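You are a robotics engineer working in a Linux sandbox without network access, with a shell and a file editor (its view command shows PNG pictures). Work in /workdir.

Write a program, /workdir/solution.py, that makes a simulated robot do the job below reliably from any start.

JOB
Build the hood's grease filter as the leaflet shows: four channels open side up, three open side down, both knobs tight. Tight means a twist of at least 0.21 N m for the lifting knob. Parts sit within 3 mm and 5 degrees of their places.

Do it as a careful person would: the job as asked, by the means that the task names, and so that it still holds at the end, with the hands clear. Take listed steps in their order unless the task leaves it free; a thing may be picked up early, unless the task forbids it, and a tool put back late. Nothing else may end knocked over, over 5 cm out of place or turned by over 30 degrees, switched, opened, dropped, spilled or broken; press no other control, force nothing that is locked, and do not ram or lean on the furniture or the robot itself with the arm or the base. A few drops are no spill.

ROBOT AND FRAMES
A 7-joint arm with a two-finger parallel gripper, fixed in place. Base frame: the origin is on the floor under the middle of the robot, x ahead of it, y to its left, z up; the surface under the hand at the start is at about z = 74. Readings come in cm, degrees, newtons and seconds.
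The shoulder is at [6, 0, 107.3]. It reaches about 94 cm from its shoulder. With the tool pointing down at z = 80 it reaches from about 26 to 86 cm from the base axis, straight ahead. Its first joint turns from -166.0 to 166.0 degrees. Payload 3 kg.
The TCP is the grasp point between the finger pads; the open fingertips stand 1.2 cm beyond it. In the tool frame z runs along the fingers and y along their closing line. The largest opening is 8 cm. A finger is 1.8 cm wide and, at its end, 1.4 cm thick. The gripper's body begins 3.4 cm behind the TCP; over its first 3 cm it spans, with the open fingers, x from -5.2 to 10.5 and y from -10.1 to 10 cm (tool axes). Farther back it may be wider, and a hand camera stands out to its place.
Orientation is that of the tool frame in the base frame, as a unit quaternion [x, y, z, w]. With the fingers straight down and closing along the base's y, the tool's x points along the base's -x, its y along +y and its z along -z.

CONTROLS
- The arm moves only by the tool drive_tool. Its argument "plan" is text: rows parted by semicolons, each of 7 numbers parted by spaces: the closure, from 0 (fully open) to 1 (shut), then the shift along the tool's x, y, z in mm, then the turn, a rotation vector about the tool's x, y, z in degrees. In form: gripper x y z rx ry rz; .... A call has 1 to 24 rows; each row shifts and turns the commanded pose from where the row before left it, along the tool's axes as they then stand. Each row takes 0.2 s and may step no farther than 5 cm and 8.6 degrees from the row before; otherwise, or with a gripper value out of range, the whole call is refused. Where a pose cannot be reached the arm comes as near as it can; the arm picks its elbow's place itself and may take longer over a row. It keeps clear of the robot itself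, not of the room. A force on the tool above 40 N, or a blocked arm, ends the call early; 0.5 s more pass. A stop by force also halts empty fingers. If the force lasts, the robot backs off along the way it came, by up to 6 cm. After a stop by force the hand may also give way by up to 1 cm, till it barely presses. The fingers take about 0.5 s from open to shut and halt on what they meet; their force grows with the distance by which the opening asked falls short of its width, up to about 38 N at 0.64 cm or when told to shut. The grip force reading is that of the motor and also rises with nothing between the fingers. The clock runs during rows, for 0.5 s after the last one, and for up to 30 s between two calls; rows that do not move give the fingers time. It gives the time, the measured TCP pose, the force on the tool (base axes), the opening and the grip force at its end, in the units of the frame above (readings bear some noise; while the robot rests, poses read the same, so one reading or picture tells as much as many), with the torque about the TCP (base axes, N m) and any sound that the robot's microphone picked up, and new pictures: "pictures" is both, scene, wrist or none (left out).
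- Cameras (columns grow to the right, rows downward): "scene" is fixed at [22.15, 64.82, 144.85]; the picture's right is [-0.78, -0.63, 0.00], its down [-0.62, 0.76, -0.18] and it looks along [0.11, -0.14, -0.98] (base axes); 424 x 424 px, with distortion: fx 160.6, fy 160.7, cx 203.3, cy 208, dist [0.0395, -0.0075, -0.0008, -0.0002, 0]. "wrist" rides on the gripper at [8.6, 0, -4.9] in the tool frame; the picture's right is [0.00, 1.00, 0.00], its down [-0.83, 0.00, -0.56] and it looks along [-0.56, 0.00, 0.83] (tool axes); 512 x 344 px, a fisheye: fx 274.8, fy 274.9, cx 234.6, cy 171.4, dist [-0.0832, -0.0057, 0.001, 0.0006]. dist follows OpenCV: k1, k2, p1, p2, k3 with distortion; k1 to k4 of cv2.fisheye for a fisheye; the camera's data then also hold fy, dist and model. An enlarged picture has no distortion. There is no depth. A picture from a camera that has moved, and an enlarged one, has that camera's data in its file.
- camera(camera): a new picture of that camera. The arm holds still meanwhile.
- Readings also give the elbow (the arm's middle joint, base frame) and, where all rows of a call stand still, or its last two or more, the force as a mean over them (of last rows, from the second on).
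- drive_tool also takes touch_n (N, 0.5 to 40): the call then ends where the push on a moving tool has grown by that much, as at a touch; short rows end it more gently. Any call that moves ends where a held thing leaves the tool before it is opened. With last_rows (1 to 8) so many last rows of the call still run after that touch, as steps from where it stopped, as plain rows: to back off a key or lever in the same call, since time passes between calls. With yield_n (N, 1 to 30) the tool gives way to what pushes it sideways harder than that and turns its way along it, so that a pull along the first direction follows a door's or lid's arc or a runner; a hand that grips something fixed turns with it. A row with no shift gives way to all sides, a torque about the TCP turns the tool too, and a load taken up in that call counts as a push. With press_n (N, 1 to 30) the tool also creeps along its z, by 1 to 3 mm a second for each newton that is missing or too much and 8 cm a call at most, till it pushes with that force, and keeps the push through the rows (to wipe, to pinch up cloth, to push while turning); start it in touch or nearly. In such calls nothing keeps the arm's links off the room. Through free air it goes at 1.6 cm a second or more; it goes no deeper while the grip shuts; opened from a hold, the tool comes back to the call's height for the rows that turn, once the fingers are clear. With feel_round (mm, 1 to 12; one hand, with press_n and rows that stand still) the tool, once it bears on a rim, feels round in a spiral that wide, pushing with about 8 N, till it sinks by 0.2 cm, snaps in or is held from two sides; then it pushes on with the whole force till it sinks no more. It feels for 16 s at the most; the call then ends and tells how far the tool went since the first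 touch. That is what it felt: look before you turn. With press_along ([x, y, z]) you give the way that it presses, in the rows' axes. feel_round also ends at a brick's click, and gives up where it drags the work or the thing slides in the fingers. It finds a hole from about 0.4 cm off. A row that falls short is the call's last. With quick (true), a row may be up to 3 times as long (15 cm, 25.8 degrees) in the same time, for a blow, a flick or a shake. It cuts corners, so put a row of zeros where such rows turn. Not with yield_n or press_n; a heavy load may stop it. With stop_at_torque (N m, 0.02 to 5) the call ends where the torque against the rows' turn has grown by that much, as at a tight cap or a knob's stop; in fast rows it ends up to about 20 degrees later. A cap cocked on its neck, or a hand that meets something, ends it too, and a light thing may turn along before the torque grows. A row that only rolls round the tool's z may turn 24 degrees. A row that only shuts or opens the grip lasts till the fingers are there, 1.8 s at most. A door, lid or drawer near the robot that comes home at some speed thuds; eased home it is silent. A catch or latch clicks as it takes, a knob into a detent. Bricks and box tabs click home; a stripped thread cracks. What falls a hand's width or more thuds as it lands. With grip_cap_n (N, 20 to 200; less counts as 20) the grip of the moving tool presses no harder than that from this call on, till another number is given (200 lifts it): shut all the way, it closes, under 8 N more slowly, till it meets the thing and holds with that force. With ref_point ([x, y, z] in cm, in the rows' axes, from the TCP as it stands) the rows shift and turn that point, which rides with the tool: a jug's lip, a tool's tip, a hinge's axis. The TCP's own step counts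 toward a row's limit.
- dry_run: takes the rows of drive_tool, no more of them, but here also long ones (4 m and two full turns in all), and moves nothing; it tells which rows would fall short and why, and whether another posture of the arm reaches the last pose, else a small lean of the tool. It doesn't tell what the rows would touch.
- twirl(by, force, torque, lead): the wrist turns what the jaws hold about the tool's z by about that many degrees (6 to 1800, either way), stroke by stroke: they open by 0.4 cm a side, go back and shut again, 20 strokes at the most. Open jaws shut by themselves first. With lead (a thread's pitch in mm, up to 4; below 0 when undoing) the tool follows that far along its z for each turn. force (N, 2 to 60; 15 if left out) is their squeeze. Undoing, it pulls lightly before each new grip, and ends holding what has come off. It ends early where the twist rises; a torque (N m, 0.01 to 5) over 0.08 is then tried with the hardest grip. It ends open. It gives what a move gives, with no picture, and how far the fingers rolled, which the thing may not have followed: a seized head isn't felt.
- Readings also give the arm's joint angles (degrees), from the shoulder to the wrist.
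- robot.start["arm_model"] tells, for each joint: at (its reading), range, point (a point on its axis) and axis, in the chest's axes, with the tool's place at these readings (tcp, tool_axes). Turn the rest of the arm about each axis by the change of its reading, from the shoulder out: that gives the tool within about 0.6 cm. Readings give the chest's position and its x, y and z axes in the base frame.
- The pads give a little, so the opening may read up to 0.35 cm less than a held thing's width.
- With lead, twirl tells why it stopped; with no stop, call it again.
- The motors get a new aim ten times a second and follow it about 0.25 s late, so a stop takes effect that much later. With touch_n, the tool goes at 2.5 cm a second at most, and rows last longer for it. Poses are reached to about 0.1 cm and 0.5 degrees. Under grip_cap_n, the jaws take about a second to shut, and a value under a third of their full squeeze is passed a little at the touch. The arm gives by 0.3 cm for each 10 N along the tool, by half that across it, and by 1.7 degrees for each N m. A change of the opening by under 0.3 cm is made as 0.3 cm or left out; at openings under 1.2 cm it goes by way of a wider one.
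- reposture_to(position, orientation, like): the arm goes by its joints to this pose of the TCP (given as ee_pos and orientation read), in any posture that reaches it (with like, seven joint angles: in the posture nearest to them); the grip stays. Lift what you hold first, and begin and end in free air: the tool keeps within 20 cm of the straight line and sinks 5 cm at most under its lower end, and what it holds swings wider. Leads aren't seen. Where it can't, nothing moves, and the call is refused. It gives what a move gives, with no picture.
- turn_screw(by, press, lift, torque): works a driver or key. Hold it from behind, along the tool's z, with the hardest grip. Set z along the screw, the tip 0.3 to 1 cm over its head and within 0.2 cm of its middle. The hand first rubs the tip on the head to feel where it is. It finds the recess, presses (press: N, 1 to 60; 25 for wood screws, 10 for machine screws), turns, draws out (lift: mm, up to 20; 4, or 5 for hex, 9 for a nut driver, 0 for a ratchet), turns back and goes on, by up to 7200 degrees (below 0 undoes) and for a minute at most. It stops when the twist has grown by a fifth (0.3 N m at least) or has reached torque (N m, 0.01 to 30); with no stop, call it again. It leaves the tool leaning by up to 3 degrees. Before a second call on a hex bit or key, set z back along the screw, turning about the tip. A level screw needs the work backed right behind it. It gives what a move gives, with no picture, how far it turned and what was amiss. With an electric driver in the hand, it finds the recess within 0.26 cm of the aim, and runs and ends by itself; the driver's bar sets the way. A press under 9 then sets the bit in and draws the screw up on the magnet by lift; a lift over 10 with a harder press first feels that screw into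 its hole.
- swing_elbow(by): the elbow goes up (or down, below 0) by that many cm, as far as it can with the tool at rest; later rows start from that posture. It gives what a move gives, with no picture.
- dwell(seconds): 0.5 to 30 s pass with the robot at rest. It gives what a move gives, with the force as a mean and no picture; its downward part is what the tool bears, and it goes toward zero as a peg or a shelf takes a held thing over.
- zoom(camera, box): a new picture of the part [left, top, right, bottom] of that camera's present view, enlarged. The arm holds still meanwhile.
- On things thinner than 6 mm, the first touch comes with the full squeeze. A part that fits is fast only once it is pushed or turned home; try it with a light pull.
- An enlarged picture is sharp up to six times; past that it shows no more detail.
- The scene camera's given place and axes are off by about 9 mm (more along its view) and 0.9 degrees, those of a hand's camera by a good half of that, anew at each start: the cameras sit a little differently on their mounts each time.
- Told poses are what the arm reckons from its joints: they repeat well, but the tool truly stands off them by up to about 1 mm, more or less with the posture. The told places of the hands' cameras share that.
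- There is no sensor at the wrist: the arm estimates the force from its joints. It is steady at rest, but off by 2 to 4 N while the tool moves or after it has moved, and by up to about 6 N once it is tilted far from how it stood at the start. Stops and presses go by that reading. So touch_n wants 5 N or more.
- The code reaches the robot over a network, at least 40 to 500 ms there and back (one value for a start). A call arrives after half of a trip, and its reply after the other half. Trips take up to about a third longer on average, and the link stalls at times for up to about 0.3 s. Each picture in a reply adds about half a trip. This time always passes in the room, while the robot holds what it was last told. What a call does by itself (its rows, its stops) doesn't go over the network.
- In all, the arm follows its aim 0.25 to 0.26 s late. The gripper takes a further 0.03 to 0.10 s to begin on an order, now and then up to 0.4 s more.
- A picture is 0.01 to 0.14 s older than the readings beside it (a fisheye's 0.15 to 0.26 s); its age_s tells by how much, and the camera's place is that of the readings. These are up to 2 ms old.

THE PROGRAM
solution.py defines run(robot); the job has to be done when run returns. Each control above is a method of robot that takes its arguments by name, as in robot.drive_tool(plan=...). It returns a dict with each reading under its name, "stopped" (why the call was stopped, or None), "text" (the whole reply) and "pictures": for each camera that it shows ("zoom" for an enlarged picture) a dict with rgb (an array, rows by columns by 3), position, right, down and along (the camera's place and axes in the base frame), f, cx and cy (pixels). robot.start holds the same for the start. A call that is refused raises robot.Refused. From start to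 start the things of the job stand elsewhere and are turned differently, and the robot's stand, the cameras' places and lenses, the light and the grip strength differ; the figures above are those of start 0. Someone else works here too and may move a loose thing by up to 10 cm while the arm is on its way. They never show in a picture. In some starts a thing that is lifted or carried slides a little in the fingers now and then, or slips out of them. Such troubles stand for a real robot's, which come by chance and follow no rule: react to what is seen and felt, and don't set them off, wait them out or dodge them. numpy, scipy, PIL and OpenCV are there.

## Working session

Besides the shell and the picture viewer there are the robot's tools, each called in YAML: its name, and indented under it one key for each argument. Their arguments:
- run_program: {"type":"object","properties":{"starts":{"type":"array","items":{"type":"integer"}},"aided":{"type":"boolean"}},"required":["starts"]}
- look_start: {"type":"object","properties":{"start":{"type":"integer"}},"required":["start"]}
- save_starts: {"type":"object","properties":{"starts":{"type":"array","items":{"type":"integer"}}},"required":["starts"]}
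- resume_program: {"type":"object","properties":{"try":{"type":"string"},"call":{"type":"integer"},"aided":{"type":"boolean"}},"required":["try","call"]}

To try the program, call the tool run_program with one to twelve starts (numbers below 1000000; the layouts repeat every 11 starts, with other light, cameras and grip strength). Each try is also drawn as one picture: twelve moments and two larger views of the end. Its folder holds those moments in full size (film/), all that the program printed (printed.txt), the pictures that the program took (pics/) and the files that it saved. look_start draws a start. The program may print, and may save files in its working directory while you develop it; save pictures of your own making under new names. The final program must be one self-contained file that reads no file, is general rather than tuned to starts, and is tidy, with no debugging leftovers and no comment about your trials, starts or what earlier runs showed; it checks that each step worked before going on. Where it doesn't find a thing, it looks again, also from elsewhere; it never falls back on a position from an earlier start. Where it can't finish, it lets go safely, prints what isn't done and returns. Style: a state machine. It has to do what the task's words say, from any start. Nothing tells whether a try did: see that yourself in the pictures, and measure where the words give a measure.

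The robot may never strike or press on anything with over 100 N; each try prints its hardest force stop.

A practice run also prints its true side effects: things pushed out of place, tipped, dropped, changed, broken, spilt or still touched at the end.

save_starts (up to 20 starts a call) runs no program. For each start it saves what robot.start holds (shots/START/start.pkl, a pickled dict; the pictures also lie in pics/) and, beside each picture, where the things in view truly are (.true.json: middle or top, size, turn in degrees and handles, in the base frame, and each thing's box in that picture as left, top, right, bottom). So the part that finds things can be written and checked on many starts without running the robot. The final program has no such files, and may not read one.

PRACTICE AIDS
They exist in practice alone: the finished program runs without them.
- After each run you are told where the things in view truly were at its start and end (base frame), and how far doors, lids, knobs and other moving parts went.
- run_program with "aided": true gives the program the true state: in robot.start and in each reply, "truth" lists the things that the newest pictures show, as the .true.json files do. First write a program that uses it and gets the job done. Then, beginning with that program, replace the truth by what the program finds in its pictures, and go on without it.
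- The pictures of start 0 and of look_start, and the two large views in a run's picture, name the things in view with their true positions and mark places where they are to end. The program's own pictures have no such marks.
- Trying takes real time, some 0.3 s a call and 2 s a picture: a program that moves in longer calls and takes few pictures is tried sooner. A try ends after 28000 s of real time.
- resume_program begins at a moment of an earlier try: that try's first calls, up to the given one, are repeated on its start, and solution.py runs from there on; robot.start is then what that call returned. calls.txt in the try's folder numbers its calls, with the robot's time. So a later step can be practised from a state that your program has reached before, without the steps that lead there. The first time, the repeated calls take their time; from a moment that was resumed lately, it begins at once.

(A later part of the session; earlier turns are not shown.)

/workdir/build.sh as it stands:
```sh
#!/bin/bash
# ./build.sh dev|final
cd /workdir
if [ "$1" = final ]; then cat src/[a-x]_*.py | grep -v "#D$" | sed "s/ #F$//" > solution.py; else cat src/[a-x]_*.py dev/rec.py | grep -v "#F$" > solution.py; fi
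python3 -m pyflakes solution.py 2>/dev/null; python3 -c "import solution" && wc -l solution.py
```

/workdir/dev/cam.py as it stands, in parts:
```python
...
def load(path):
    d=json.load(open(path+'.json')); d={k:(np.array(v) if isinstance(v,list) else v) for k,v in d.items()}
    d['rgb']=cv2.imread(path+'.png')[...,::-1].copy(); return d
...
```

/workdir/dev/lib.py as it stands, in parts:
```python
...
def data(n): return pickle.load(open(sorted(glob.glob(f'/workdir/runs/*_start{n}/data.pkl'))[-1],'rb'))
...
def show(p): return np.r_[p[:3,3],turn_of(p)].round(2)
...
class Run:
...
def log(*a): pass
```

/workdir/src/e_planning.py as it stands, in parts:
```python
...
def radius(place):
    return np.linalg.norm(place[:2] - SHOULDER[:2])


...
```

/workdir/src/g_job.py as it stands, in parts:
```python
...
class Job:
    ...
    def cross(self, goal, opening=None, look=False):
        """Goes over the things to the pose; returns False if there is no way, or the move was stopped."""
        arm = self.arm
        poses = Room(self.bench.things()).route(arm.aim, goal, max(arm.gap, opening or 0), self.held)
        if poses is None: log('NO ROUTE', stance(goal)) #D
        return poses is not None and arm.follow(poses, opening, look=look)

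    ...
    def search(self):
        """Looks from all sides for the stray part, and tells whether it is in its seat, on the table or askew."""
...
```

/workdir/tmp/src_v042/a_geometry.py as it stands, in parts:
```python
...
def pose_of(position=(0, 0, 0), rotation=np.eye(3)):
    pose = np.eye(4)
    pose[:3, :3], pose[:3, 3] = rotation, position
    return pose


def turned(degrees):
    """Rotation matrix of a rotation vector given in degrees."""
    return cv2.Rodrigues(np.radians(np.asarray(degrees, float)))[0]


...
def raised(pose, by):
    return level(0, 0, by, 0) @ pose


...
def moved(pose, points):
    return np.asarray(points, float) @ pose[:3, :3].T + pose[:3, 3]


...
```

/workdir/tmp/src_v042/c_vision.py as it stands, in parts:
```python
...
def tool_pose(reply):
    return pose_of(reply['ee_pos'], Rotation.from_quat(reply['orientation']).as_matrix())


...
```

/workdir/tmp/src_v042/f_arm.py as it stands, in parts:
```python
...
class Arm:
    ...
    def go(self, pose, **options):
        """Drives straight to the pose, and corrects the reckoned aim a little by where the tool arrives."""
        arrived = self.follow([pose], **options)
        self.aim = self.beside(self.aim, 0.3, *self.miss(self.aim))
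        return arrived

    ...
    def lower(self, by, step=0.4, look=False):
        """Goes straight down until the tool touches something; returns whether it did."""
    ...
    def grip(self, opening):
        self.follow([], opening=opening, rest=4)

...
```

run_program:
  starts: [60,66,67,68,69,70,71,72,73,74,75,76]
  aided: false

```text
start 60: the program ran to its end; ended at 1186 s after 427 calls; force stops 2, the hardest at 40 N; side effects: none; picture: runs/044_start60/film.png
truly, at the start (base frame, cm): 
truly, at the end (base frame, cm): filter frame middle [28.2, 39.5, 77.2], turned -46.0 degrees; baffle channel middle [30.4, 37.3, 75.1], turned 134.0 degrees; baffle channel middle [22.1, 46.0, 75.1], turned 133.0 degrees; baffle channel middle [26.2, 41.7, 75.1], turned -46.0 degrees; baffle channel middle [34.5, 33.1, 75.1], turned 134.0 degrees; baffle channel middle [32.5, 35.2, 77.2], turned 134.0 degrees; baffle channel middle [24.1, 43.9, 77.2], turned 134.0 degrees; baffle channel middle [28.3, 39.5, 77.2], turned 134.0 degrees; spacer comb middle [23.9, 35.4, 76.7], turned -46.0 degrees; end rail middle [35.4, 46.4, 78.5], turned -46.0 degrees; spacer comb middle [32.6, 43.7, 76.7], turned 134.0 degrees; end rail middle [20.9, 32.6, 78.5], turned 134.0 degrees; lifting knob middle [36.0, 46.9, 79.9], turned 87.0 degrees; lifting knob middle [20.4, 32.0, 79.9], turned -71.0 degrees; leaflet middle [47.2, 61.6, 87.3], turned -42.0 degrees
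The filter is built and both knobs are tight.

start 66: the program ran to its end; ended at 1489 s after 482 calls; force stops 0; side effects: none; picture: runs/044_start66/film.png
truly, at the start (base frame, cm): filter frame middle [34.2, 46.3, 77.2], turned -140.0 degrees; baffle channel middle [14.4, 54.8, 74.8], turned -26.0 degrees; baffle channel middle [46.3, 21.9, 74.8], turned -44.0 degrees; baffle channel middle [2.5, 65.2, 74.8], turned -42.0 degrees; baffle channel middle [-2.8, 79.5, 74.8], turned 24.0 degrees; baffle channel middle [41.6, 26.0, 74.8], turned 138.0 degrees; baffle channel middle [8.8, 61.2, 74.8], turned 135.0 degrees; baffle channel middle [52.3, 14.7, 74.8], turned 141.0 degrees; spacer comb middle [18.2, 76.2, 74.8], turned -49.0 degrees; end rail middle [60.3, 30.4, 74.4], turned -46.0 degrees; spacer comb middle [30.2, 82.6, 74.8], turned 148.0 degrees; end rail middle [65.9, 35.5, 74.4], turned -47.0 degrees; lifting knob middle [71.3, 10.6, 74.9], turned 57.0 degrees; lifting knob middle [64.5, 15.7, 74.9], turned -148.0 degrees
truly, at the end (base frame, cm): filter frame middle [34.0, 46.2, 77.2], turned -140.0 degrees; baffle channel middle [36.4, 48.2, 75.1], turned 40.0 degrees; baffle channel middle [41.0, 52.0, 75.1], turned 40.0 degrees; baffle channel middle [27.1, 40.5, 75.1], turned 41.0 degrees; baffle channel middle [31.7, 44.2, 75.1], turned 40.0 degrees; baffle channel middle [38.6, 50.1, 77.2], turned -140.0 degrees; baffle channel middle [29.4, 42.4, 77.2], turned -140.0 degrees; baffle channel middle [34.0, 46.2, 77.2], turned -139.0 degrees; spacer comb middle [37.9, 41.6, 76.7], turned -140.0 degrees; end rail middle [40.6, 38.5, 78.5], turned -140.0 degrees; spacer comb middle [30.1, 50.8, 76.7],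 turned 40.0 degrees; end rail middle [27.5, 53.8, 78.5], turned 40.0 degrees; lifting knob middle [27.0, 54.5, 79.9], turned 71.0 degrees; lifting knob middle [41.0, 37.9, 79.9], turned -107.0 degrees; leaflet middle [63.5, 62.0, 87.3], turned -41.0 degrees
The filter is built and both knobs are tight.

start 67: the program ran to its end; ended at 1247 s after 435 calls; force stops 0; side effects: none; picture: runs/044_start67/film.png
truly, at the start (base frame, cm): filter frame middle [40.3, 46.5, 77.2], turned -46.0 degrees; baffle channel middle [20.6, 54.4, 74.8], turned -51.0 degrees; baffle channel middle [52.4, 22.3, 74.8], turned -46.0 degrees; baffle channel middle [11.3, 65.0, 74.8], turned -47.0 degrees; baffle channel middle [1.4, 76.8, 74.8], turned -135.0 degrees; baffle channel middle [48.8, 28.3, 74.8], turned 135.0 degrees; baffle channel middle [15.9, 61.2, 74.8], turned 135.0 degrees; baffle channel middle [58.7, 15.7, 74.8], turned 130.0 degrees; spacer comb middle [22.8, 72.4, 74.8], turned -47.0 degrees; end rail middle [66.7, 31.9, 74.4], turned -54.0 degrees; spacer comb middle [36.1, 74.2, 74.8], turned -55.0 degrees; end rail middle [75.2, 33.4, 74.4], turned 135.0 degrees; lifting knob middle [59.2, 6.6, 74.9], turned 150.0 degrees; lifting knob middle [81.9, 41.1, 74.9], turned 76.0 degrees
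truly, at the end (base frame, cm): filter frame middle [40.3, 46.4, 77.2], turned -46.0 degrees; baffle channel middle [42.4, 44.3, 75.1], turned 134.0 degrees; baffle channel middle [38.2, 48.4, 75.1], turned 134.0 degrees; baffle channel middle [46.6, 40.1, 75.1], turned -46.0 degrees; baffle channel middle [34.1, 52.9, 75.1], turned 134.0 degrees; baffle channel middle [44.6, 42.1, 77.2], turned 134.0 degrees; baffle channel middle [36.2, 50.8, 77.2], turned 134.0 degrees; baffle channel middle [40.4, 46.5, 77.2], turned 134.0 degrees; spacer comb middle [36.0, 42.3, 76.7], turned -46.0 degrees; end rail middle [47.5, 53.5, 78.5], turned -46.0 degrees; spacer comb middle [44.7, 50.6, 76.7], turned -46.0 degrees; end rail middle [33.1, 39.4, 78.5], turned 134.0 degrees; lifting knob middle [32.6, 38.8, 79.9], turned 28.0 degrees; lifting knob middle [48.0, 53.9, 79.9], turned 108.0 degrees; leaflet middle [65.1, 69.9, 87.3], turned -51.0 degrees
The filter is built and both knobs are tight.

start 68: the program ran to its end; ended at 1627 s after 591 calls; force stops 0; side effects: none; picture: runs/044_start68/film.png
truly, at the start (base frame, cm): filter frame middle [46.7, 19.4, 77.2], turned 7.0 degrees; baffle channel middle [45.9, 37.7, 74.8], turned -83.0 degrees; baffle channel middle [45.5, -5.5, 74.8], turned 93.0 degrees; baffle channel middle [41.4, 55.3, 74.8], turned -84.0 degrees; baffle channel middle [52.3, 71.3, 74.8], turned 0.0 degrees; baffle channel middle [44.4, 1.5, 74.8], turned 87.0 degrees; baffle channel middle [44.2, 46.6, 74.8], turned 97.0 degrees; baffle channel middle [43.8, -16.6, 74.8], turned 92.0 degrees; spacer comb middle [60.4, 51.7, 74.8], turned -95.0 degrees; end rail middle [60.1, -9.2, 74.4], turned -92.0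 degrees; spacer comb middle [67.8, 55.2, 74.8], turned 87.0 degrees; end rail middle [72.4, -6.8, 74.4], turned -70.0 degrees; lifting knob middle [42.0, -27.7, 74.9], turned -63.0 degrees; lifting knob middle [52.0, -24.0, 74.9], turned 121.0 degrees
truly, at the end (base frame, cm): filter frame middle [46.5, 19.1, 77.2], turned 7.0 degrees; baffle channel middle [43.5, 18.9, 75.1], turned -173.0 degrees; baffle channel middle [37.6, 18.1, 75.1], turned -173.0 degrees; baffle channel middle [55.5, 20.3, 75.1], turned -173.0 degrees; baffle channel middle [49.5, 19.5, 75.1], turned 7.0 degrees; baffle channel middle [52.4, 20.0, 77.2], turned -173.0 degrees; baffle channel middle [40.4, 18.5, 77.2], turned -173.0 degrees; baffle channel middle [46.4, 19.2, 77.2], turned -173.0 degrees; spacer comb middle [47.2, 13.2, 76.7], turned -173.0 degrees; end rail middle [47.8, 9.1, 78.5], turned -173.0 degrees; spacer comb middle [45.7, 25.2, 76.7], turned 7.0 degrees; end rail middle [45.4, 29.1, 78.5], turned 7.0 degrees; lifting knob middle [47.8, 8.4, 79.9], turned -46.0 degrees; lifting knob middle [45.2, 29.8, 79.9], turned 177.0 degrees
The filter is built and both knobs are tight.

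start 69: the program ran to its end; ended at 1435 s after 461 calls; force stops 0; side effects: none; picture: runs/044_start69/film.png
truly, at the start (base frame, cm): 
truly, at the end (base frame, cm): filter frame middle [33.9, 38.4, 77.2], turned 136.0 degrees; baffle channel middle [36.0, 36.3, 75.1], turned -44.0 degrees; baffle channel middle [40.4, 32.2, 75.1], turned -44.0 degrees; baffle channel middle [27.5, 44.7, 75.1], turned -44.0 degrees; baffle channel middle [31.8, 40.6, 75.1], turned -44.0 degrees; baffle channel middle [38.3, 34.3, 77.2], turned 136.0 degrees; baffle channel middle [29.6, 42.6, 77.2], turned 137.0 degrees; baffle channel middle [33.9, 38.4, 77.2], turned 136.0 degrees; spacer comb middle [29.7, 34.1, 76.7], turned -44.0 degrees; end rail middle [27.0, 31.2, 78.5], turned 136.0 degrees; spacer comb middle [38.1, 42.8, 76.7], turned -44.0 degrees; end rail middle [40.9, 45.7, 78.5], turned -44.0 degrees; lifting knob middle [41.4, 46.2, 79.9], turned -164.0 degrees; lifting knob middle [26.5, 30.6, 79.9], turned -92.0 degrees
The filter is built and both knobs are tight.

start 70: the program ran to its end; ended at 1190 s after 416 calls; force stops 1, the hardest at 40 N; side effects: none; picture: runs/044_start70/film.png
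truly, at the start (base frame, cm): 
truly, at the end (base frame, cm): filter frame middle [32.0, 37.8, 77.2], turned -136.0 degrees; baffle channel middle [29.8, 35.6, 75.1], turned 44.0 degrees; baffle channel middle [38.5, 44.0, 75.1], turned 44.0 degrees; baffle channel middle [34.1, 40.0, 75.1], turned -136.0 degrees; baffle channel middle [25.6, 31.5, 75.1], turned 44.0 degrees; baffle channel middle [27.6, 33.6, 77.2], turned -136.0 degrees; baffle channel middle [36.3, 41.9, 77.2], turned -135.0 degrees; baffle channel middle [31.9, 37.8, 77.2], turned -136.0 degrees; spacer comb middle [36.2, 33.5, 76.7], turned -136.0 degrees; end rail middle [39.1, 30.6, 78.5], turned -136.0 degrees; spacer comb middle [27.8, 42.1, 76.7], turned 44.0 degrees; end rail middle [25.0, 44.9, 78.5], turned 44.0 degrees; lifting knob middle [39.5, 30.0, 79.9], turned -138.0 degrees; lifting knob middle [24.5, 45.5, 79.9], turned 131.0 degrees
The filter is built and both knobs are tight.

start 71: the program ran to its end; ended at 1361 s after 462 calls; force stops 1, the hardest at 44 N; side effects: none; picture: runs/044_start71/film.png
truly, at the start (base frame, cm): 
truly, at the end (base frame, cm): filter frame middle [28.5, 39.3, 77.2], turned -46.0 degrees; baffle channel middle [30.6, 37.2, 75.1], turned 134.0 degrees; baffle channel middle [22.2, 45.8, 75.1], turned 134.0 degrees; baffle channel middle [26.5, 41.5, 75.1], turned -46.0 degrees; baffle channel middle [34.8, 32.9, 75.1], turned 134.0 degrees; baffle channel middle [32.7, 35.1, 77.2], turned 134.0 degrees; baffle channel middle [24.3, 43.7, 77.2], turned 134.0 degrees; baffle channel middle [28.5, 39.5, 77.2], turned 134.0 degrees; spacer comb middle [24.1, 35.2, 76.7], turned -46.0 degrees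; end rail middle [35.6, 46.3, 78.5], turned -46.0 degrees; spacer comb middle [32.8, 43.6, 76.7], turned 134.0 degrees; end rail middle [21.2, 32.3, 78.5], turned 134.0 degrees; lifting knob middle [36.2, 46.8, 79.9], turned -39.0 degrees; lifting knob middle [20.7, 31.7, 79.9], turned -89.0 degrees; leaflet middle [47.3, 61.6, 87.3], turned -42.0 degrees
The filter is built and both knobs are tight.

start 72: the program ran to its end; ended at 1201 s after 438 calls; force stops 2, the hardest at 64 N; side effects: none; picture: runs/044_start72/film.png
truly, at the start (base frame, cm): filter frame middle [48.3, 9.0, 77.2], turned 175.0 degrees; baffle channel middle [44.9, 27.5, 74.8], turned -80.0 degrees; baffle channel middle [43.1, -17.4, 74.8], turned -84.0 degrees; baffle channel middle [51.6, 63.1, 74.8], turned -86.0 degrees; baffle channel middle [42.6, 49.8, 74.8], turned 71.0 degrees; baffle channel middle [41.2, -9.2, 74.8], turned 90.0 degrees; baffle channel middle [45.7, 36.4, 74.8], turned 87.0 degrees; baffle channel middle [42.2, -24.9, 74.8], turned 89.0 degrees; spacer comb middle [58.5, 42.5, 74.8], turned -90.0 degrees; end rail middle [60.2, -19.0, 74.4], turned -83.0 degrees; spacer comb middle [64.7, 38.6, 74.8], turned -87.0 degrees; end rail middle [79.2, -23.7, 74.4], turned -128.0 degrees; lifting knob middle [36.1, -38.2, 74.9], turned 129.0 degrees; lifting knob middle [42.6, -31.7, 74.9], turned -57.0 degrees; leaflet middle [78.0, 14.5, 87.3], turned -88.0 degrees
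truly, at the end (base frame, cm): filter frame middle [47.6, 9.1, 77.2], turned 174.0 degrees; baffle channel middle [56.5, 8.4, 75.1], turned -6.0 degrees; baffle channel middle [38.6, 10.0, 75.1], turned -6.0 degrees; baffle channel middle [50.6, 8.9, 75.1], turned -6.0 degrees; baffle channel middle [44.6, 9.4, 75.1], turned -5.0 degrees; baffle channel middle [53.6, 8.6, 77.2], turned 174.0 degrees; baffle channel middle [41.6, 9.8, 77.2], turned 174.0 degrees; baffle channel middle [47.6, 9.2, 77.2], turned 175.0 degrees; spacer comb middle [47.0, 3.2, 76.7], turned 174.0 degrees; end rail middle [48.6, 19.1, 78.5], turned -6.0 degrees; spacer comb middle [48.2, 15.1, 76.7], turned 175.0 degrees; end rail middle [46.5, -1.0, 78.5], turned 174.0 degrees; lifting knob middle [48.6, 19.8, 79.9], turned 174.0 degrees; lifting knob middle [46.5, -1.7, 79.9], turned -42.0 degrees; leaflet middle [78.0, 14.5, 87.3], turned -88.0 degrees
The filter is built and both knobs are tight.

start 73: the program ran to its end; ended at 1290 s after 467 calls; force stops 0; side effects: none; picture: runs/044_start73/film.png
truly, at the start (base frame, cm): 
truly, at the end (base frame, cm): filter frame middle [29.9, 43.7, 77.2], turned -151.0 degrees; baffle channel middle [32.5, 45.2, 75.1], turned -152.0 degrees; baffle channel middle [21.9, 39.4, 75.1], turned 29.0 degrees; baffle channel middle [27.1, 42.3, 75.1], turned -151.0 degrees; baffle channel middle [37.8, 48.0, 75.1], turned 29.0 degrees; baffle channel middle [24.5, 40.9, 77.2], turned -151.0 degrees; baffle channel middle [35.1, 46.6, 77.2], turned 28.0 degrees; baffle channel middle [29.9, 43.8, 77.2], turned -151.0 degrees; spacer comb middle [32.7, 38.4, 76.7], turned -152.0 degrees; end rail middle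 [34.8, 34.9, 78.5], turned -152.0 degrees; spacer comb middle [26.9, 49.0, 76.7], turned -152.0 degrees; end rail middle [25.1, 52.6, 78.5], turned 28.0 degrees; lifting knob middle [24.7, 53.2, 79.9], turned -61.0 degrees; lifting knob middle [35.0, 34.3, 79.9], turned -115.0 degrees; leaflet middle [53.4, 69.7, 87.3], turned -55.0 degrees
The filter is built and both knobs are tight.

start 74: the program ran to its end; ended at 1154 s after 422 calls; force stops 0; side effects: none; picture: runs/044_start74/film.png
truly, at the start (base frame, cm): 
truly, at the end (base frame, cm): filter frame middle [47.6, 9.0, 77.2], turned 4.0 degrees; baffle channel middle [50.6, 9.2, 75.1], turned -176.0 degrees; baffle channel middle [38.6, 8.5, 75.1], turned 4.0 degrees; baffle channel middle [44.6, 8.9, 75.1], turned -176.0 degrees; baffle channel middle [56.6, 9.6, 75.1], turned -176.0 degrees; baffle channel middle [41.6, 8.7, 77.2], turned -176.0 degrees; baffle channel middle [53.6, 9.6, 77.2], turned -176.0 degrees; baffle channel middle [47.6, 9.1, 77.2], turned -176.0 degrees; spacer comb middle [47.2, 15.1, 76.7], turned -176.0 degrees; end rail middle [48.4, -1.1, 78.5], turned -176.0 degrees; spacer comb middle [48.0, 3.0, 76.7], turned 4.0 degrees; end rail middle [47.0, 19.0, 78.5], turned 4.0 degrees; lifting knob middle [46.8, 19.8, 79.9], turned -151.0 degrees; lifting knob middle [48.3, -1.8, 79.9], turned 83.0 degrees
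The filter is built and both knobs are tight.

start 75: the program ran to its end; ended at 1410 s after 470 calls; force stops 1, the hardest at 40 N; side effects: none; picture: runs/044_start75/film.png
truly, at the start (base frame, cm): filter frame middle [49.5, 20.8, 77.2], turned 176.0 degrees; baffle channel middle [45.0, 37.7, 74.8], turned -92.0 degrees; baffle channel middle [44.2, -7.5, 74.8], turned -88.0 degrees; baffle channel middle [42.4, 55.2, 74.8], turned -100.0 degrees; baffle channel middle [37.4, 73.1, 74.8], turned 166.0 degrees; baffle channel middle [45.0, -0.2, 74.8], turned 91.0 degrees; baffle channel middle [45.2, 46.3, 74.8], turned 98.0 degrees; baffle channel middle [45.1, -15.3, 74.8], turned 82.0 degrees; spacer comb middle [59.0, 50.5, 74.8], turned -90.0 degrees; end rail middle [58.9, -12.7, 74.4], turned -90.0 degrees; spacer comb middle [73.9, 52.0, 74.8], turned 163.0 degrees; end rail middle [73.2, -16.3, 74.4], turned -105.0 degrees; lifting knob middle [44.1, -28.4, 74.9], turned 179.0 degrees; lifting knob middle [37.2, -27.5, 74.9], turned 101.0 degrees
truly, at the end (base frame, cm): filter frame middle [49.3, 20.7, 77.2], turned 176.0 degrees; baffle channel middle [46.3, 21.0, 75.1], turned -4.0 degrees; baffle channel middle [40.3, 21.4, 75.1], turned -4.0 degrees; baffle channel middle [58.3, 20.1, 75.1], turned 176.0 degrees; baffle channel middle [52.3, 20.6, 75.1], turned 176.0 degrees; baffle channel middle [43.3, 21.2, 77.2], turned 177.0 degrees; baffle channel middle [55.2, 20.4, 77.2], turned 177.0 degrees; baffle channel middle [49.3, 20.9, 77.2], turned 176.0 degrees; spacer comb middle [48.8, 14.7, 76.7], turned 176.0 degrees; end rail middle [49.9, 30.8, 78.5], turned -4.0 degrees; spacer comb middle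 [49.6, 26.7, 76.7], turned -4.0 degrees; end rail middle [48.7, 10.7, 78.5], turned 176.0 degrees; lifting knob middle [50.0, 31.5, 79.9], turned -123.0 degrees; lifting knob middle [48.5, 10.0, 79.9], turned 136.0 degrees; leaflet middle [79.3, 20.6, 87.3], turned -98.0 degrees
The filter is built and both knobs are tight.

start 76: the program ran to its end; ended at 1367 s after 498 calls; force stops 0; side effects: none; picture: runs/044_start76/film.png
truly, at the start (base frame, cm): 
truly, at the end (base frame, cm): filter frame middle [29.5, 36.8, 77.2], turned 133.0 degrees; baffle channel middle [31.5, 34.6, 75.1], turned -46.0 degrees; baffle channel middle [35.7, 30.3, 75.1], turned -47.0 degrees; baffle channel middle [27.5, 39.1, 75.1], turned 133.0 degrees; baffle channel middle [23.4, 43.3, 75.1], turned -47.0 degrees; baffle channel middle [33.6, 32.4, 77.2], turned -46.0 degrees; baffle channel middle [25.4, 41.1, 77.2], turned -47.0 degrees; baffle channel middle [29.5, 36.9, 77.2], turned 133.0 degrees; spacer comb middle [25.1, 32.6, 76.7], turned -47.0 degrees; end rail middle [36.8, 43.8, 78.5], turned -47.0 degrees; spacer comb middle [33.9, 40.9, 76.7], turned -46.0 degrees; end rail middle [22.2, 29.9, 78.5], turned 133.0 degrees; lifting knob middle [21.7, 29.4, 79.9], turned -175.0 degrees; lifting knob middle [37.3, 44.2, 79.9], turned -80.0 degrees
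The filter is built and both knobs are tight.
```

```bash
cd /workdir; rm -rf tmp/src_v044; cp -r src tmp/src_v044; for s in 60 66 67 68 69 70 71 72 73 74 75 76; do echo "== $s"; grep -E "SETBACK|REFUSED|PUSHED|pull back|FELT|PRESSED|NO ROUTE|limit at|park|rescue" runs/044_start$s/log.txt | cut -c1-120; done
```

```text
== 60
94 STOP drive_tool stopped in row 19: the force on the tool passed its limit at 40 N (the readings are from after the st
234 PRESSED 0.33 d[-0.00 -0.02 -0.75 -0.17 0.21 -0.02]
235 SETBACK The end rail did not go in.
245 PRESSED 0.69 d[-0.01 -0.06 -0.80 0.06 -0.14 0.00]
246 STOP drive_tool stopped in row 8: the force on the tool passed its limit at 40 N (the readings are from after the st
246 FELT 0.19 d[-0.37 -0.05 -0.30 -0.00 0.01 0.77]
== 66
22 SETBACK The channel (open side up) is not where it was.
74 PRESSED 0.44 d[-0.11 -0.08 -0.44 0.13 -0.33 -0.14]
75 SETBACK The channel (open side up) did not go in.
164 PRESSED 2.04 d[-0.09 -0.02 -2.04 0.10 -0.79 -0.04]
165 FELT 1.47 d[0.01 -0.01 -1.47 -0.11 -2.21 0.47]
167 FELT 1.43 d[-0.00 0.22 -1.43 0.07 -2.39 0.68]
168 SETBACK The spacer comb did not go in.
178 PRESSED 1.49 d[0.01 -0.00 -1.50 0.08 -0.23 -0.02]
179 FELT 0.87 d[0.27 -0.31 -0.86 0.27 2.89 1.18]
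180 FELT 0.07 d[0.31 -0.03 -0.06 -0.10 5.32 -0.10]
== 67
106 PRESSED 2.60 d[0.05 0.06 -2.74 -0.11 -0.04 -0.09]
107 FELT 0.00 d[-0.01 -0.00 -0.14 -0.20 2.64 -0.60]
== 68
62 PRESSED 0.33 d[0.00 -0.09 -0.33 0.09 -0.04 -0.12]
63 SETBACK The channel (open side up) did not go in.
103 PRESSED 0.32 d[-0.05 0.05 -0.35 0.21 -0.47 0.02]
104 SETBACK The channel (open side up) did not go in.
221 PRESSED 0.48 d[-0.02 0.03 -0.48 0.20 -0.42 0.02]
222 SETBACK The channel (open side down) did not go in.
239 PRESSED 0.38 d[0.01 -0.00 -0.38 0.16 -0.10 0.08]
241 FELT 0.29 d[0.17 0.22 -0.29 0.33 -0.25 0.08]
280 SETBACK The channel (open side down) slipped out of the fingers.
332 SETBACK The end rail does not seem to sit in its seat.
340 rescue [47.72 9.21 79.88 174.01 -3.94 -1.51] [0.00 0.00 1.35 180.00 0.00 0.00] 5.10 0.59
345 rescue grip 3.65 [-1.50 2.20 1.00]
348 park [55.49 -2.36 74.00 0.00 0.00 150.00]
351 parked d[-0.04 0.02 -0.56 -0.06 -0.22 -0.20] 3.65
389 SETBACK The end rail slipped out of the fingers.
421 PRESSED 0.38 d[-0.01 0.02 -0.51 -0.02 0.04 -0.16]
422 SETBACK The end rail did not go in.
461 PRESSED -0.24 d[0.02 0.02 -0.61 -0.18 -0.05 -0.00]
== 69
113 SETBACK The spacer comb is not where it was.
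182 SETBACK The channel (open side down) slipped out of the fingers.
== 70
59 PRESSED 0.31 d[0.04 -0.06 -0.39 0.20 -0.24 0.02]
60 SETBACK The channel (open side up) did not go in.
90 STOP drive_tool stopped in row 18: the force on the tool passed its limit at 40 N (the readings are from after the st
217 PRESSED 0.28 d[0.02 -0.05 -0.36 0.08 -0.25 -0.27]
== 71
26 STOP drive_tool stopped in row 1: the force on the tool passed its limit at 44 N (the readings are from after the sto
28 SETBACK The channel (open side up) slipped out of the fingers.
75 PRESSED 0.16 d[-0.03 0.03 -0.16 -0.14 -0.30 0.04]
174 SETBACK The spacer comb slipped out of the fingers.
== 72
24 STOP drive_tool stopped in row 15: the force on the tool passed its limit at 40 N (the readings are from after the st
68 PRESSED 0.33 d[-0.04 -0.00 -0.37 0.01 -0.15 -0.21]
69 SETBACK The channel (open side up) did not go in.
80 PRESSED 0.78 d[-0.08 0.01 -0.82 0.14 0.09 -0.33]
81 FELT -0.01 d[-0.17 -0.16 -0.04 -0.01 0.26 0.65]
230 STOP drive_tool stopped in row 4: the force on the tool passed its limit at 64 N (the readings are from after the st
262 PRESSED 1.30 d[-0.00 -0.01 -1.42 0.07 -0.05 -0.11]
263 FELT -0.14 d[0.50 0.14 0.02 0.08 0.18 0.46]
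267 PUSHED d[-0.28 0.09 0.00 0.00 0.00 -0.45]
== 73
90 park [2.03 63.41 74.00 -0.00 -0.00 -150.00]
93 parked d[-0.08 0.02 -0.07 0.16 -0.09 -0.04] 0.21
184 SETBACK The channel (open side down) slipped out of the fingers.
292 SETBACK The end rail slipped out of the fingers.
== 74
== 75
44 STOP drive_tool stopped in row 19: the force on the tool passed its limit at 40 N (the readings are from after the st
152 SETBACK The spacer comb slipped out of the fingers.
188 SETBACK The channel (open side down) slipped out of the fingers.
210 PRESSED 2.27 d[-0.03 0.03 -2.34 -0.25 -0.45 0.06]
211 FELT 0.71 d[0.07 0.03 -0.78 -1.91 -5.02 -0.02]
212 FELT 0.17 d[-0.03 -0.11 -0.24 0.04 -1.59 0.55]
== 76
51 SETBACK The channel (open side up) slipped out of the fingers.
99 SETBACK The channel (open side up) slipped out of the fingers.
130 SETBACK The channel (open side up) slipped out of the fingers.
```

```bash
cd /workdir; cat > tmp/s1.py <<'E'
exec(open('/workdir/dev/lib.py').read())
def dump(name,a,b):
    R=Run(name); print('--',name)
    for l in open(R.dir+'/log.txt'):
        if l.split() and l.split()[0].isdigit() and a-3<=int(l.split()[0])<=b+2: print('   ',l.strip()[:170])
    for n in range(a,b+1):
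        nm,k,r,st=R.calls[n-1]; rows=k.get('plan','').split(';')
        print(n,st['state'][1:],len(rows),rows[0],{a:b for a,b in k.items() if a!='plan'},show(tool_pose(r))[:3],r['wrist_force'],r['finger_gap'],(r['stopped'] or '')[:60],r['joint angles'])
if __name__=='__main__':
    for a in sys.argv[1:]:
        n,x,y=a.split(':'); dump(n,int(x),int(y))
E
python3 tmp/s1.py 044_start72:228:232 044_start71:24:27 044_start72:22:25 044_start60:93:95 044_start70:89:91 044_start75:43:45
```

```text
-- 044_start72
    225 again channel (open side down) d[-0.09 -0.03 0.00 0.00 0.00 0.00] 0.32
    227 again channel (open side down) d[0.01 -0.01 0.00 0.00 0.00 0.12] 0.31
    230 STOP drive_tool stopped in row 4: the force on the tool passed its limit at 64 N (the readings are from after the stop); the commanded pose is now the measured one
    230 gripped 3.96 35.90 d[-0.00 -0.02 0.02 -0.11 -0.11 0.13]
    232 held d[0.01 -0.02 -0.02 -0.12 -0.11 -0.05] 0.75
    232 == CARRY 8
    233 held d[-0.01 0.02 -0.00 -0.13 -0.12 0.27] 0.66
    233 frame d[0.01 -0.05 0.00 0.00 0.00 -0.02] [0.82]
    233 == INSERT 8
228 ['pick'] 4 0.400 -0.062 -0.096 -0.000 0.069 0.000 -0.121 {} [39.75 -9.21 79.1 ] [2.4, 0.7, 3.3] 4.88  [13.9, 11.4, -21.5, 162.0, 30.9, 8.7, -37.9]
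229 ['pick'] 17 0.400 0.000 -0.000 2.500 0.000 0.000 0.000 {'touch_n': 7} [39.74 -9.23 75.58] [2.4, 0.6, 5.1] 4.88  [0.8, 19.5, -5.8, 158.5, 43.1, 2.7, -47.8]
230 ['pick'] 4 1.000 0.000 0.000 0.000 0.000 0.000 0.000 {} [39.72 -9.24 75.59] [2.0, 0.4, 1.8] 3.96 stopped in row 4: the force on the tool passed its limit at  [0.7, 19.5, -5.8, 158.5, 43.1, 2.8, -47.8]
231 ['pick', 'rise'] 6 1.000 -0.005 0.000 -2.500 0.000 0.000 0.000 {} [39.69 -9.22 77.12] [0.7, 1.2, 0.3] 3.96  [6.4, 16.1, -12.2, 160.1, 38.7, 5.2, -43.9]
232 ['pick', 'rise'] 5 1.000 -0.069 -0.021 -34.505 0.000 0.000 0.000 {'pictures': 'wrist'} [39.69 -9.23 84.  ] [1.2, 1.0, -1.5] 3.96  [26.4, -2.4, -43.3, 165.2, -6.2, 16.6, -10.9]
-- 044_start71
    22 again channel (open side up) d[0.02 0.01 0.00 0.00 0.00 0.18] 0.37
    26 STOP drive_tool stopped in row 1: the force on the tool passed its limit at 44 N (the readings are from after the stop); the commanded pose is now the measured one
    26 gripped 0.22 36.40 d[0.02 -0.04 0.06 0.10 -0.05 0.12]
    27 STOP drive_tool stopped in row 6: the held thing left the tool; the commanded pose is now the measured one
    28 LOST [44.37 9.88 84.02 79.66 -161.29 -0.18] [32.23 -9.12 10.02 136.33 -117.30 -0.10] None
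    28 SETBACK The channel (open side up) slipped out of the fingers.
    28 == SEARCH 0
24 ['pick'] 3 0.844 -0.575 -0.021 -0.546 0.062 0.031 -0.070 {} [44.4   9.92 78.97] [1.5, -0.7, 1.4] 1.21  [13.1, 14.2, 1.1, 155.2, -1.1, 10.6, -37.4]
25 ['pick'] 17 0.844 0.000 -0.000 2.472 0.000 0.000 0.000 {'touch_n': 7} [44.43  9.89 75.53] [0.6, -0.6, 2.6] 1.21  [13.4, 21.3, 0.6, 153.4, -1.7, 5.3, -37.0]
26 ['pick'] 4 1.000 0.000 0.000 0.000 0.000 0.000 0.000 {} [44.43  9.88 75.53] [-0.2, -0.8, 2.4] 0.22 stopped in row 1: the force on the tool passed its limit at  [13.5, 21.3, 0.5, 153.4, -1.7, 5.3, -37.0]
27 ['pick', 'rise'] 6 1.000 -0.002 0.004 -2.500 0.000 0.000 0.000 {} [44.43  9.86 76.99] [1.1, -0.4, 1.6] 0.0 stopped in row 6: the held thing left the tool; the commande [13.1, 18.3, 0.9, 154.2, -1.6, 7.5, -37.1]
-- 044_start72
    19 parts 0.85 e up)[ 43.1 -17.3]0.42 e up)[44.9 27.5]0.40 down)[41.3 -9.2]0.35  rail[ 60.3 -19. ]0.35 down)[ 42.3 -24.9]0.34 down)[45.7 36.3]0.31 e up)[42.7 50.1]0.30  co
    19 == CHOOSE 0
    19 == PICK 0
    20 again channel (open side up) d[-0.05 -0.05 0.00 0.00 0.00 -0.14] 0.37
    22 again channel (open side up) d[0.00 0.01 0.00 0.00 0.00 -0.10] 0.33
    24 STOP drive_tool stopped in row 15: the force on the tool passed its limit at 40 N (the readings are from after the stop); the commanded pose is now the measured one
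    25 gripped 0.21 35.50 d[-0.08 -0.01 0.05 0.11 -0.01 -0.25]
    27 held d[-0.06 0.06 0.04 0.10 -0.01 0.18] 0.69
    27 == CARRY 0
22 ['pick'] 16 0.844 0.000 -0.000 3.769 0.000 0.000 0.000 {'touch_n': 7, 'pictures': 'wrist'} [ 41.21 -19.52  78.95] [-0.8, 1.9, 2.1] 1.27  [-22.4, 14.8, -5.0, 154.1, 7.2, 11.1, -40.0]
23 ['pick'] 4 0.844 0.049 0.163 0.000 0.033 0.036 0.144 {} [ 41.21 -19.52  78.95] [-0.6, 2.0, 2.2] 1.27  [-22.4, 14.8, -5.0, 154.1, 7.2, 11.1, -40.0]
24 ['pick'] 17 0.844 0.000 -0.000 2.468 0.000 0.000 0.000 {'touch_n': 7} [ 41.13 -19.52  75.55] [-0.1, 1.1, 0.2] 1.27 stopped in row 15: the force on the tool passed its limit at [-26.3, 21.7, -1.4, 152.5, 6.2, 5.9, -39.4]
25 ['pick'] 4 1.000 0.000 0.000 0.000 0.000 0.000 0.000 {} [ 41.14 -19.53  75.53] [1.4, 1.1, 0.2] 0.21  [-26.2, 21.8, -1.5, 152.5, 6.1, 5.8, -39.4]
-- 044_start60
    90 held d[0.08 0.04 0.14 -0.04 -0.01 0.08] 0.81
    90 frame d[0.03 0.00 0.00 0.00 0.00 -0.06] [0.77]
    90 == INSERT 3
    94 STOP drive_tool stopped in row 19: the force on the tool passed its limit at 40 N (the readings are from after the stop); the commanded pose is now the measured one
    94 inserted channel (open side up) [3.00 0.00 0.30] 0.15 0.14 d[-0.02 0.03 -0.15 0.26 -0.12 -0.02] [-1.10 -1.60 -0.60]
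    95 == VERIFY 3
93 ['insert'] 4 1.000 0.122 -0.165 0.159 -0.112 0.007 0.011 {} [30.41 34.5  80.2 ] [-1.0, -1.4, -1.6] 0.2  [70.7, 14.6, -13.4, 150.9, 11.8, 15.2, 2.3]
94 ['insert'] 23 1.000 0.000 0.002 2.650 0.000 0.000 0.000 {'touch_n': 7} [30.42 34.5  75.91] [-1.1, -1.6, -0.6] 0.22 stopped in row 19: the force on the tool passed its limit at [65.7, 22.8, -7.4, 148.8, 16.6, 9.0, -1.5]
95 ['insert', 'let_go'] 4 0.844 0.000 0.000 0.000 0.000 0.000 0.000 {} [30.41 34.49 75.91] [-1.2, -1.4, 0.3] 1.21  [65.7, 22.8, -7.4, 148.8, 16.6, 9.1, -1.5]
-- 044_start70
    90 STOP drive_tool stopped in row 18: the force on the tool passed its limit at 40 N (the readings are from after the stop); the commanded pose is now the measured one
    90 inserted channel (open side up) [-3.00 0.00 0.30] 0.11 0.07 d[0.02 0.03 -0.11 0.07 0.05 0.21] [0.80 0.50 0.00]
    91 == VERIFY 2
89 ['insert'] 3 1.000 -0.094 -0.221 -0.115 -0.041 -0.032 -0.060 {} [29.7  33.19 80.18] [0.4, -0.3, 0.2] 0.21  [28.7, 14.1, 21.4, 152.9, -20.7, 15.1, -65.0]
90 ['insert'] 23 1.000 -0.007 -0.011 2.650 0.000 0.000 0.000 {'touch_n': 7} [29.68 33.13 75.94] [0.8, 0.5, 0.0] 0.21 stopped in row 18: the force on the tool passed its limit at [37.7, 22.1, 10.8, 150.4, -27.9, 9.0, -59.2]
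91 ['insert', 'let_go'] 4 0.844 0.000 0.000 0.000 0.000 0.000 0.000 {} [29.68 33.13 75.94] [0.8, 0.3, 1.0] 1.2  [37.7, 22.1, 10.8, 150.4, -27.9, 9.1, -59.2]
-- 044_start75
    44 STOP drive_tool stopped in row 19: the force on the tool passed its limit at 40 N (the readings are from after the stop); the commanded pose is now the measured one
    44 inserted channel (open side up) [-9.00 0.00 0.30] 0.22 0.23 d[0.04 0.01 -0.22 0.17 0.03 -0.26] [1.20 -0.90 0.10]
    45 == VERIFY 0
43 ['insert'] 3 1.000 -0.038 0.044 0.053 -0.105 -0.020 -0.188 {} [42.29 19.8  80.06] [0.3, -1.4, 2.6] 0.2  [14.0, 14.0, 12.0, 152.6, -12.3, 13.9, -48.8]
44 ['insert'] 23 1.000 0.006 0.003 2.650 0.000 0.000 0.000 {'touch_n': 7} [42.27 19.77 75.89] [1.2, -0.9, 0.1] 0.2 stopped in row 19: the force on the tool passed its limit at [18.7, 22.1, 6.1, 150.4, -17.5, 7.8, -44.7]
45 ['insert', 'let_go'] 4 0.844 0.000 0.000 0.000 0.000 0.000 0.000 {} [42.27 19.78 75.89] [0.6, -0.6, 1.8] 1.29  [18.7, 22.1, 6.2, 150.4, -17.5, 7.8, -44.7]
```

```bash
cd /workdir; cat > tmp/s2.py <<'E'
exec(open('/workdir/dev/lib.py').read())
import re
rows=[]
for d in sorted(glob.glob('runs/0[2-4][0-9]_start*/data.pkl')):
    name=d.split('/')[1]
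    if name[:3] not in ('023','033','035','041','043','044'): continue
    start,calls=pickle.load(open(d,'rb'))
    for n,(nm,k,r,st) in enumerate(calls,1):
        m=re.search(r'limit at (\d+) N',r.get('stopped') or '')
        rows.append((name,n,nm,st and st['state'][1:],m and int(m[1]),r['joint angles'],r['ee_pos'],'touch_n' in k,r['finger_gap'],st and st['plan'] and st['plan'][0][0],r['wrist_force'],list(k)))
pickle.dump(rows,open('tmp/stops.pkl','wb'))
for r in rows:
    if r[4]: print(*r[:7],r[8],r[9] and r[9][-5:],r[11][1:],round(radius(np.array(r[6]))))
print(start['arm_model'])
E
time python3 tmp/s2.py
```

```text
033_start8 88 drive_tool ['insert'] 40 [22.6, 19.6, -6.1, 156.6, 23.5, 4.2, -100.8] [42.77, 6.94, 75.89] 0.22 e up) ['touch_n'] 37
035_start39 33 drive_tool ['insert'] 40 [5.4, 18.4, 2.2, 159.8, -16.0, 2.2, -62.2] [40.98, 7.21, 75.81] 0.22 e up) ['touch_n'] 36
035_start39 213 drive_tool ['draw_out'] 40 [-22.1, 15.5, 2.5, 162.2, -17.2, 2.2, -3.1] [39.49, -9.16, 76.83] 0.0 None ['touch_n'] 35
035_start39 214 drive_tool ['draw_out'] 51 [-22.8, 15.6, 2.7, 162.0, -17.2, 2.3, -3.5] [39.52, -9.41, 76.82] 0.0 None ['press_n', 'press_along'] 35
035_start40 43 drive_tool ['insert', 'let_go'] 40 [75.2, 23.2, -7.0, 147.5, 16.3, 9.9, -65.8] [24.27, 38.85, 75.9] 0.59 e up) [] 43
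035_start43 89 drive_tool ['draw_out'] 40 [51.7, 43.7, 2.5, 105.2, -3.2, 31.3, -162.4] [43.19, 51.45, 75.22] 0.0 None ['press_n', 'press_along'] 63
041_start44 79 drive_tool ['insert'] 40 [36.6, 29.7, 17.3, 135.5, -27.4, 18.1, -52.8] [31.79, 41.65, 75.88] 0.18 e up) ['touch_n'] 49
041_start49 39 drive_tool ['insert'] 40 [55.7, 26.2, 10.1, 141.5, -19.5, 13.3, 39.9] [22.28, 43.19, 75.81] 0.22 e up) ['touch_n'] 46
041_start50 41 drive_tool ['insert'] 40 [7.0, 18.5, 1.7, 159.5, -14.3, 2.0, -61.8] [41.22, 7.63, 75.89] 0.22 e up) ['press_n', 'feel_round'] 36
044_start60 94 drive_tool ['insert'] 40 [65.7, 22.8, -7.4, 148.8, 16.6, 9.0, -1.5] [30.42, 34.5, 75.91] 0.22 e up) ['touch_n'] 42
044_start60 246 drive_tool ['insert'] 40 [22.8, 11.4, 30.9, 161.4, -34.6, 10.7, -46.5] [22.42, 31.15, 79.64] 3.54  rail ['press_n', 'feel_round'] 35
044_start70 90 drive_tool ['insert'] 40 [37.7, 22.1, 10.8, 150.4, -27.9, 9.0, -59.2] [29.68, 33.13, 75.94] 0.21 e up) ['touch_n'] 41
044_start71 26 drive_tool ['pick'] 44 [13.5, 21.3, 0.5, 153.4, -1.7, 5.3, -37.0] [44.43, 9.88, 75.53] 0.22 e up) [] 40
044_start72 24 drive_tool ['pick'] 40 [-26.3, 21.7, -1.4, 152.5, 6.2, 5.9, -39.4] [41.13, -19.52, 75.55] 1.27 e up) ['touch_n'] 40
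044_start72 230 drive_tool ['pick'] 64 [0.7, 19.5, -5.8, 158.5, 43.1, 2.8, -47.8] [39.72, -9.24, 75.59] 3.96 down) [] 35
044_start75 44 drive_tool ['insert'] 40 [18.7, 22.1, 6.1, 150.4, -17.5, 7.8, -44.7] [42.27, 19.77, 75.89] 0.2 e up) ['touch_n'] 41
{'at': [80.44, 0.46, 0.21, 120.53, -0.05, 58.94, 80.67], 'range': [[-164.0, 164.0], [-99.0, 99.0], [-164.0, 164.0], [6.0, 174.0], [-164.0, 164.0], [-33.0, 179.0], [-209.0, 119.0]], 'point': [[6.0, 0.0, 0.0], [6.0, 0.0, 0.0], [6.04, 0.25, 31.6], [7.38, 8.39, 31.53], [13.42, 45.06, 18.83], [13.42, 45.06, 18.83], [14.85, 53.76, 8.14]], 'axis': [[0.0, 0.0, 1.0], [-0.9861, 0.166, 0.0], [0.0013, 0.0079, 1.0], [-0.9867, 0.1624, 0.0], [0.1392, 0.8459, -0.5149], [-0.9868, 0.162, -0.0007], [0.0009, 0.0011, -1.0]], 'slides': [False, False, False, False, False, False, False], 'tcp': [14.86, 53.77, -1.86], 'tool_axes': [[-1.0, -0.0001, -0.0009], [-0.0001, 1.0, 0.0011], [0.0009, 0.0011, -1.0]]}
real	0m5.577s
user	0m2.978s
sys	0m2.039s
```

```bash
cd /workdir; cat > tmp/s3.py <<'E'
import pickle,numpy as np,collections
np.set_printoptions(suppress=True,linewidth=200,precision=1)
rows=pickle.load(open('tmp/stops.pkl','rb'))
for lab,f in (('insert trough',lambda r:r[3]==['insert'] and r[7] and r[6][2]<76.3),('insert other',lambda r:r[3]==['insert'] and r[7] and 76.3<r[6][2]<79.8 and r[9] and 'up' not in r[9]),('pick lower',lambda r:r[3]==['pick'] and r[7] and r[6][2]<76),('pick grip',lambda r:r[3]==['pick'] and not r[7] and r[6][2]<76),('twirl',lambda r:r[2]=='twirl')):
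    s=[r for r in rows if f(r)]; q=np.array([r[5][5] for r in s]); st=np.array([bool(r[4]) for r in s]); F=np.array([np.linalg.norm(r[10]) for r in s])
    print(lab,[(f'{a}-{b}',int(st[(q>=a)&(q<b)].sum()),int(((q>=a)&(q<b)).sum()),round(float(F[(q>=a)&(q<b)].mean()),1) if ((q>=a)&(q<b)).any() else 0) for a,b in ((-40,4),(4,8),(8,12),(12,20),(20,30),(30,180))])
E
python3 tmp/s3.py; python3 - <<'E'
exec(open('/workdir/dev/lib.py').read())
R=Run('044_start72'); print(R.r(230)['text']); print(R.r(229)['text']); print(R.r(24)['text'])
E
```

```text
insert trough [('-40-4', 1, 8, 2.8), ('4-8', 2, 24, 1.9), ('8-12', 2, 34, 2.1), ('12-20', 2, 60, 1.8), ('20-30', 0, 45, 2.0), ('30-180', 0, 4, 3.2)]
insert other [('-40-4', 0, 0, 0), ('4-8', 0, 13, 2.0), ('8-12', 0, 47, 2.2), ('12-20', 0, 149, 2.1), ('20-30', 0, 92, 2.2), ('30-180', 0, 13, 2.0)]
pick lower [('-40-4', 0, 36, 1.8), ('4-8', 1, 50, 2.2), ('8-12', 0, 39, 2.1), ('12-20', 0, 119, 1.9), ('20-30', 0, 144, 1.9), ('30-180', 0, 338, 1.8)]
pick grip [('-40-4', 1, 34, 2.4), ('4-8', 1, 45, 3.0), ('8-12', 0, 35, 2.4), ('12-20', 0, 105, 2.1), ('20-30', 0, 125, 2.2), ('30-180', 0, 282, 2.0)]
twirl [('-40-4', 0, 0, 0), ('4-8', 0, 12, 1.4), ('8-12', 0, 171, 1.5), ('12-20', 0, 543, 1.7), ('20-30', 0, 516, 1.8), ('30-180', 0, 221, 1.6)]
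time_s: 560.3
ee_pos: [39.72, -9.24, 75.59]
orientation: [0.0, 1.0, 0.0, 0.001]
wrist_force: [2.0, 0.4, 1.8]
mean force: [1.9, 0.8, 6.16]
moment: [-0.02, 0.26, 0.05]
finger_gap: 3.96
grasp_force: 35.9
joint angles: [0.7, 19.5, -5.8, 158.5, 43.1, 2.8, -47.8]
elbow: [24.3, -0.62, 134.39]
joints allow a turn about the tool's z of: [190.0, -240.0]
chest position: [-0.02, -0.02, 107.3]
chest axes: [[1.0, 0.0, 0.0002], [0.0, 1.0, 0.0], [-0.0002, 0.0, 1.0]]
stops so far: 2, the hardest at 64 N
stopped in row 4: the force on the tool passed its limit at 64 N (the readings are from after the stop); the commanded pose is now the measured one
time_s: 558.1
ee_pos: [39.74, -9.23, 75.58]
orientation: [0.0, 1.0, -0.001, 0.001]
wrist_force: [2.4, 0.6, 5.1]
mean force: [2.33, 0.68, 5.08]
moment: [-0.05, 0.27, 0.11]
finger_gap: 4.88
grasp_force: 0.0
joint angles: [0.8, 19.5, -5.8, 158.5, 43.1, 2.7, -47.8]
elbow: [24.32, -0.59, 134.3]
joints allow a turn about the tool's z of: [190.0, -240.0]
chest position: [-0.0, -0.02, 107.3]
chest axes: [[1.0, 0.0, 0.0], [0.0, 1.0, 0.0], [0.0, 0.0, 1.0]]
stops so far: 1, the hardest at 40 N
time_s: 87.6
ee_pos: [41.13, -19.52, 75.55]
orientation: [-0.05, 0.999, 0.001, 0.0]
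wrist_force: [-0.1, 1.1, 0.2]
moment: [-0.11, 0.08, 0.13]
finger_gap: 1.27
grasp_force: 0.0
joint angles: [-26.3, 21.7, -1.4, 152.5, 6.2, 5.9, -39.4]
elbow: [23.3, -8.81, 133.59]
joints allow a turn about the tool's z of: [200.0, -220.0]
chest position: [-0.01, -0.02, 107.3]
chest axes: [[1.0, 0.0, 0.0001], [0.0, 1.0, 0.0], [-0.0001, 0.0, 1.0]]
stops so far: 1, the hardest at 40 N
stopped in row 15: the force on the tool passed its limit at 40 N (the readings are from after the stop); the commanded pose is now the measured one
```

```bash
cd /workdir; cat > tmp/s4.py <<'E'
exec(open('/workdir/dev/lib.py').read())
R=Run('044_start72'); M=R.start['arm_model']; rows=pickle.load(open('tmp/stops.pkl','rb'))
def jac(q):
    T=np.eye(4); A=[];P=[]
    for a,p,q0,qi in zip(M['axis'],M['point'],M['at'],q):
        a=np.array(a);p=np.array(p,float); A.append(T[:3,:3]@a); P.append(moved(T,p))
        Rr=turned(a*(qi-q0)); T=T@pose_of(p-Rr@p,Rr)
    t=moved(T,M['tcp']); return np.array([np.r_[np.cross(a,t-p)/100,a] for a,p in zip(A,P)]).T,t
def gain(q):
    J,t=jac(q); return np.linalg.svd(np.linalg.pinv(J.T)[:3],compute_uv=False)[0],np.linalg.svd(J,compute_uv=False)[-1]
for r in rows:
    if r[4]: print(r[0],r[1],r[4],np.round(gain(r[5]),2),jac(r[5])[1]+[0,0,107.3],r[6])
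s=[r for r in rows if r[6][2]<76.3][::7]; g=np.array([gain(r[5]) for r in s]); q=np.array([r[5][5] for r in s])
for a,b in ((-40,4),(4,8),(8,12),(12,20),(20,30),(30,180)): print(a,b,g[(q>=a)&(q<b)].mean(0))
E
python3 tmp/s4.py
```

```text
033_start8 88 40 [8.32 0.1 ] [42.82   6.957 75.922] [42.77, 6.94, 75.89]
035_start39 33 40 [7.11 0.12] [40.964  7.202 75.825] [40.98, 7.21, 75.81]
035_start39 213 40 [8.45 0.1 ] [39.553 -9.113 76.848] [39.49, -9.16, 76.83]
035_start39 214 51 [8.42 0.1 ] [39.589 -9.433 76.84 ] [39.52, -9.41, 76.82]
035_start40 43 40 [5.44 0.16] [24.258 38.864 75.929] [24.27, 38.85, 75.9]
035_start43 89 40 [5.47 0.18] [43.098 51.478 75.136] [43.19, 51.45, 75.22]
041_start44 79 40 [5.18 0.18] [31.727 41.64  75.845] [31.79, 41.65, 75.88]
041_start49 39 40 [5.13 0.17] [22.234 43.218 75.829] [22.28, 43.19, 75.81]
041_start50 41 40 [6.68 0.12] [41.238  7.651 75.877] [41.22, 7.63, 75.89]
044_start60 94 40 [5.7  0.15] [30.419 34.403 75.869] [30.42, 34.5, 75.91]
044_start60 246 40 [18.65  0.05] [22.391 31.191 79.651] [22.42, 31.15, 79.64]
044_start70 90 40 [7.61 0.12] [29.746 33.207 75.983] [29.68, 33.13, 75.94]
044_start71 26 44 [4.69 0.19] [44.471  9.885 75.572] [44.43, 9.88, 75.53]
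044_start72 24 40 [4.8  0.18] [ 41.129 -19.49   75.533] [41.13, -19.52, 75.55]
044_start72 230 64 [13.61  0.07] [39.722 -9.212 75.604] [39.72, -9.24, 75.59]
044_start75 44 40 [5.95 0.14] [42.284 19.758 75.876] [42.27, 19.77, 75.89]
-40 4 [6.337 0.141]
4 8 [6.1   0.153]
8 12 [6.21  0.159]
12 20 [4.907 0.201]
20 30 [5.053 0.196]
30 180 [8.584 0.13 ]
```

```bash
cd /workdir; cat > tmp/sn.py <<'E'
import re
def rep(tag):
    r=arm.reply; m=re.search(r'limit at (\d+)',r['stopped'] or '')
    return f"{tag}{'!'+m[1] if m else ''}({r['ee_pos'][2]:.2f},{np.linalg.norm(r.get('mean force',r['wrist_force'])):.0f},q6 {r['joint angles'][5]:.0f})"
home=arm.aim
for dz in (0,0.3,2.5):
    out=[]
    arm.go(raised(home,dz),step=.25); out.append(rep('go'))
    for i in range(6):
        arm.grip(0.0); out.append(rep('c'))
        arm.grip(4.8); out.append(rep('o'))
    print(dz,*out)
out=[]
for i in range(8):
    arm.go(raised(home,3.5),step=.5); out.append(rep('u'))
    arm.lower(3.5,step=.25); out.append(rep('d'))
    arm.grip(0.0); out.append(rep('c'))
    arm.grip(4.8); out.append(rep('o'))
print(*out)
E
python3 dev/mk.py 044_start72 229 tmp/sn.py
```

```text
['run', 'pick'] 8 channel (open side down) [39.74, -9.23, 75.58]
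```

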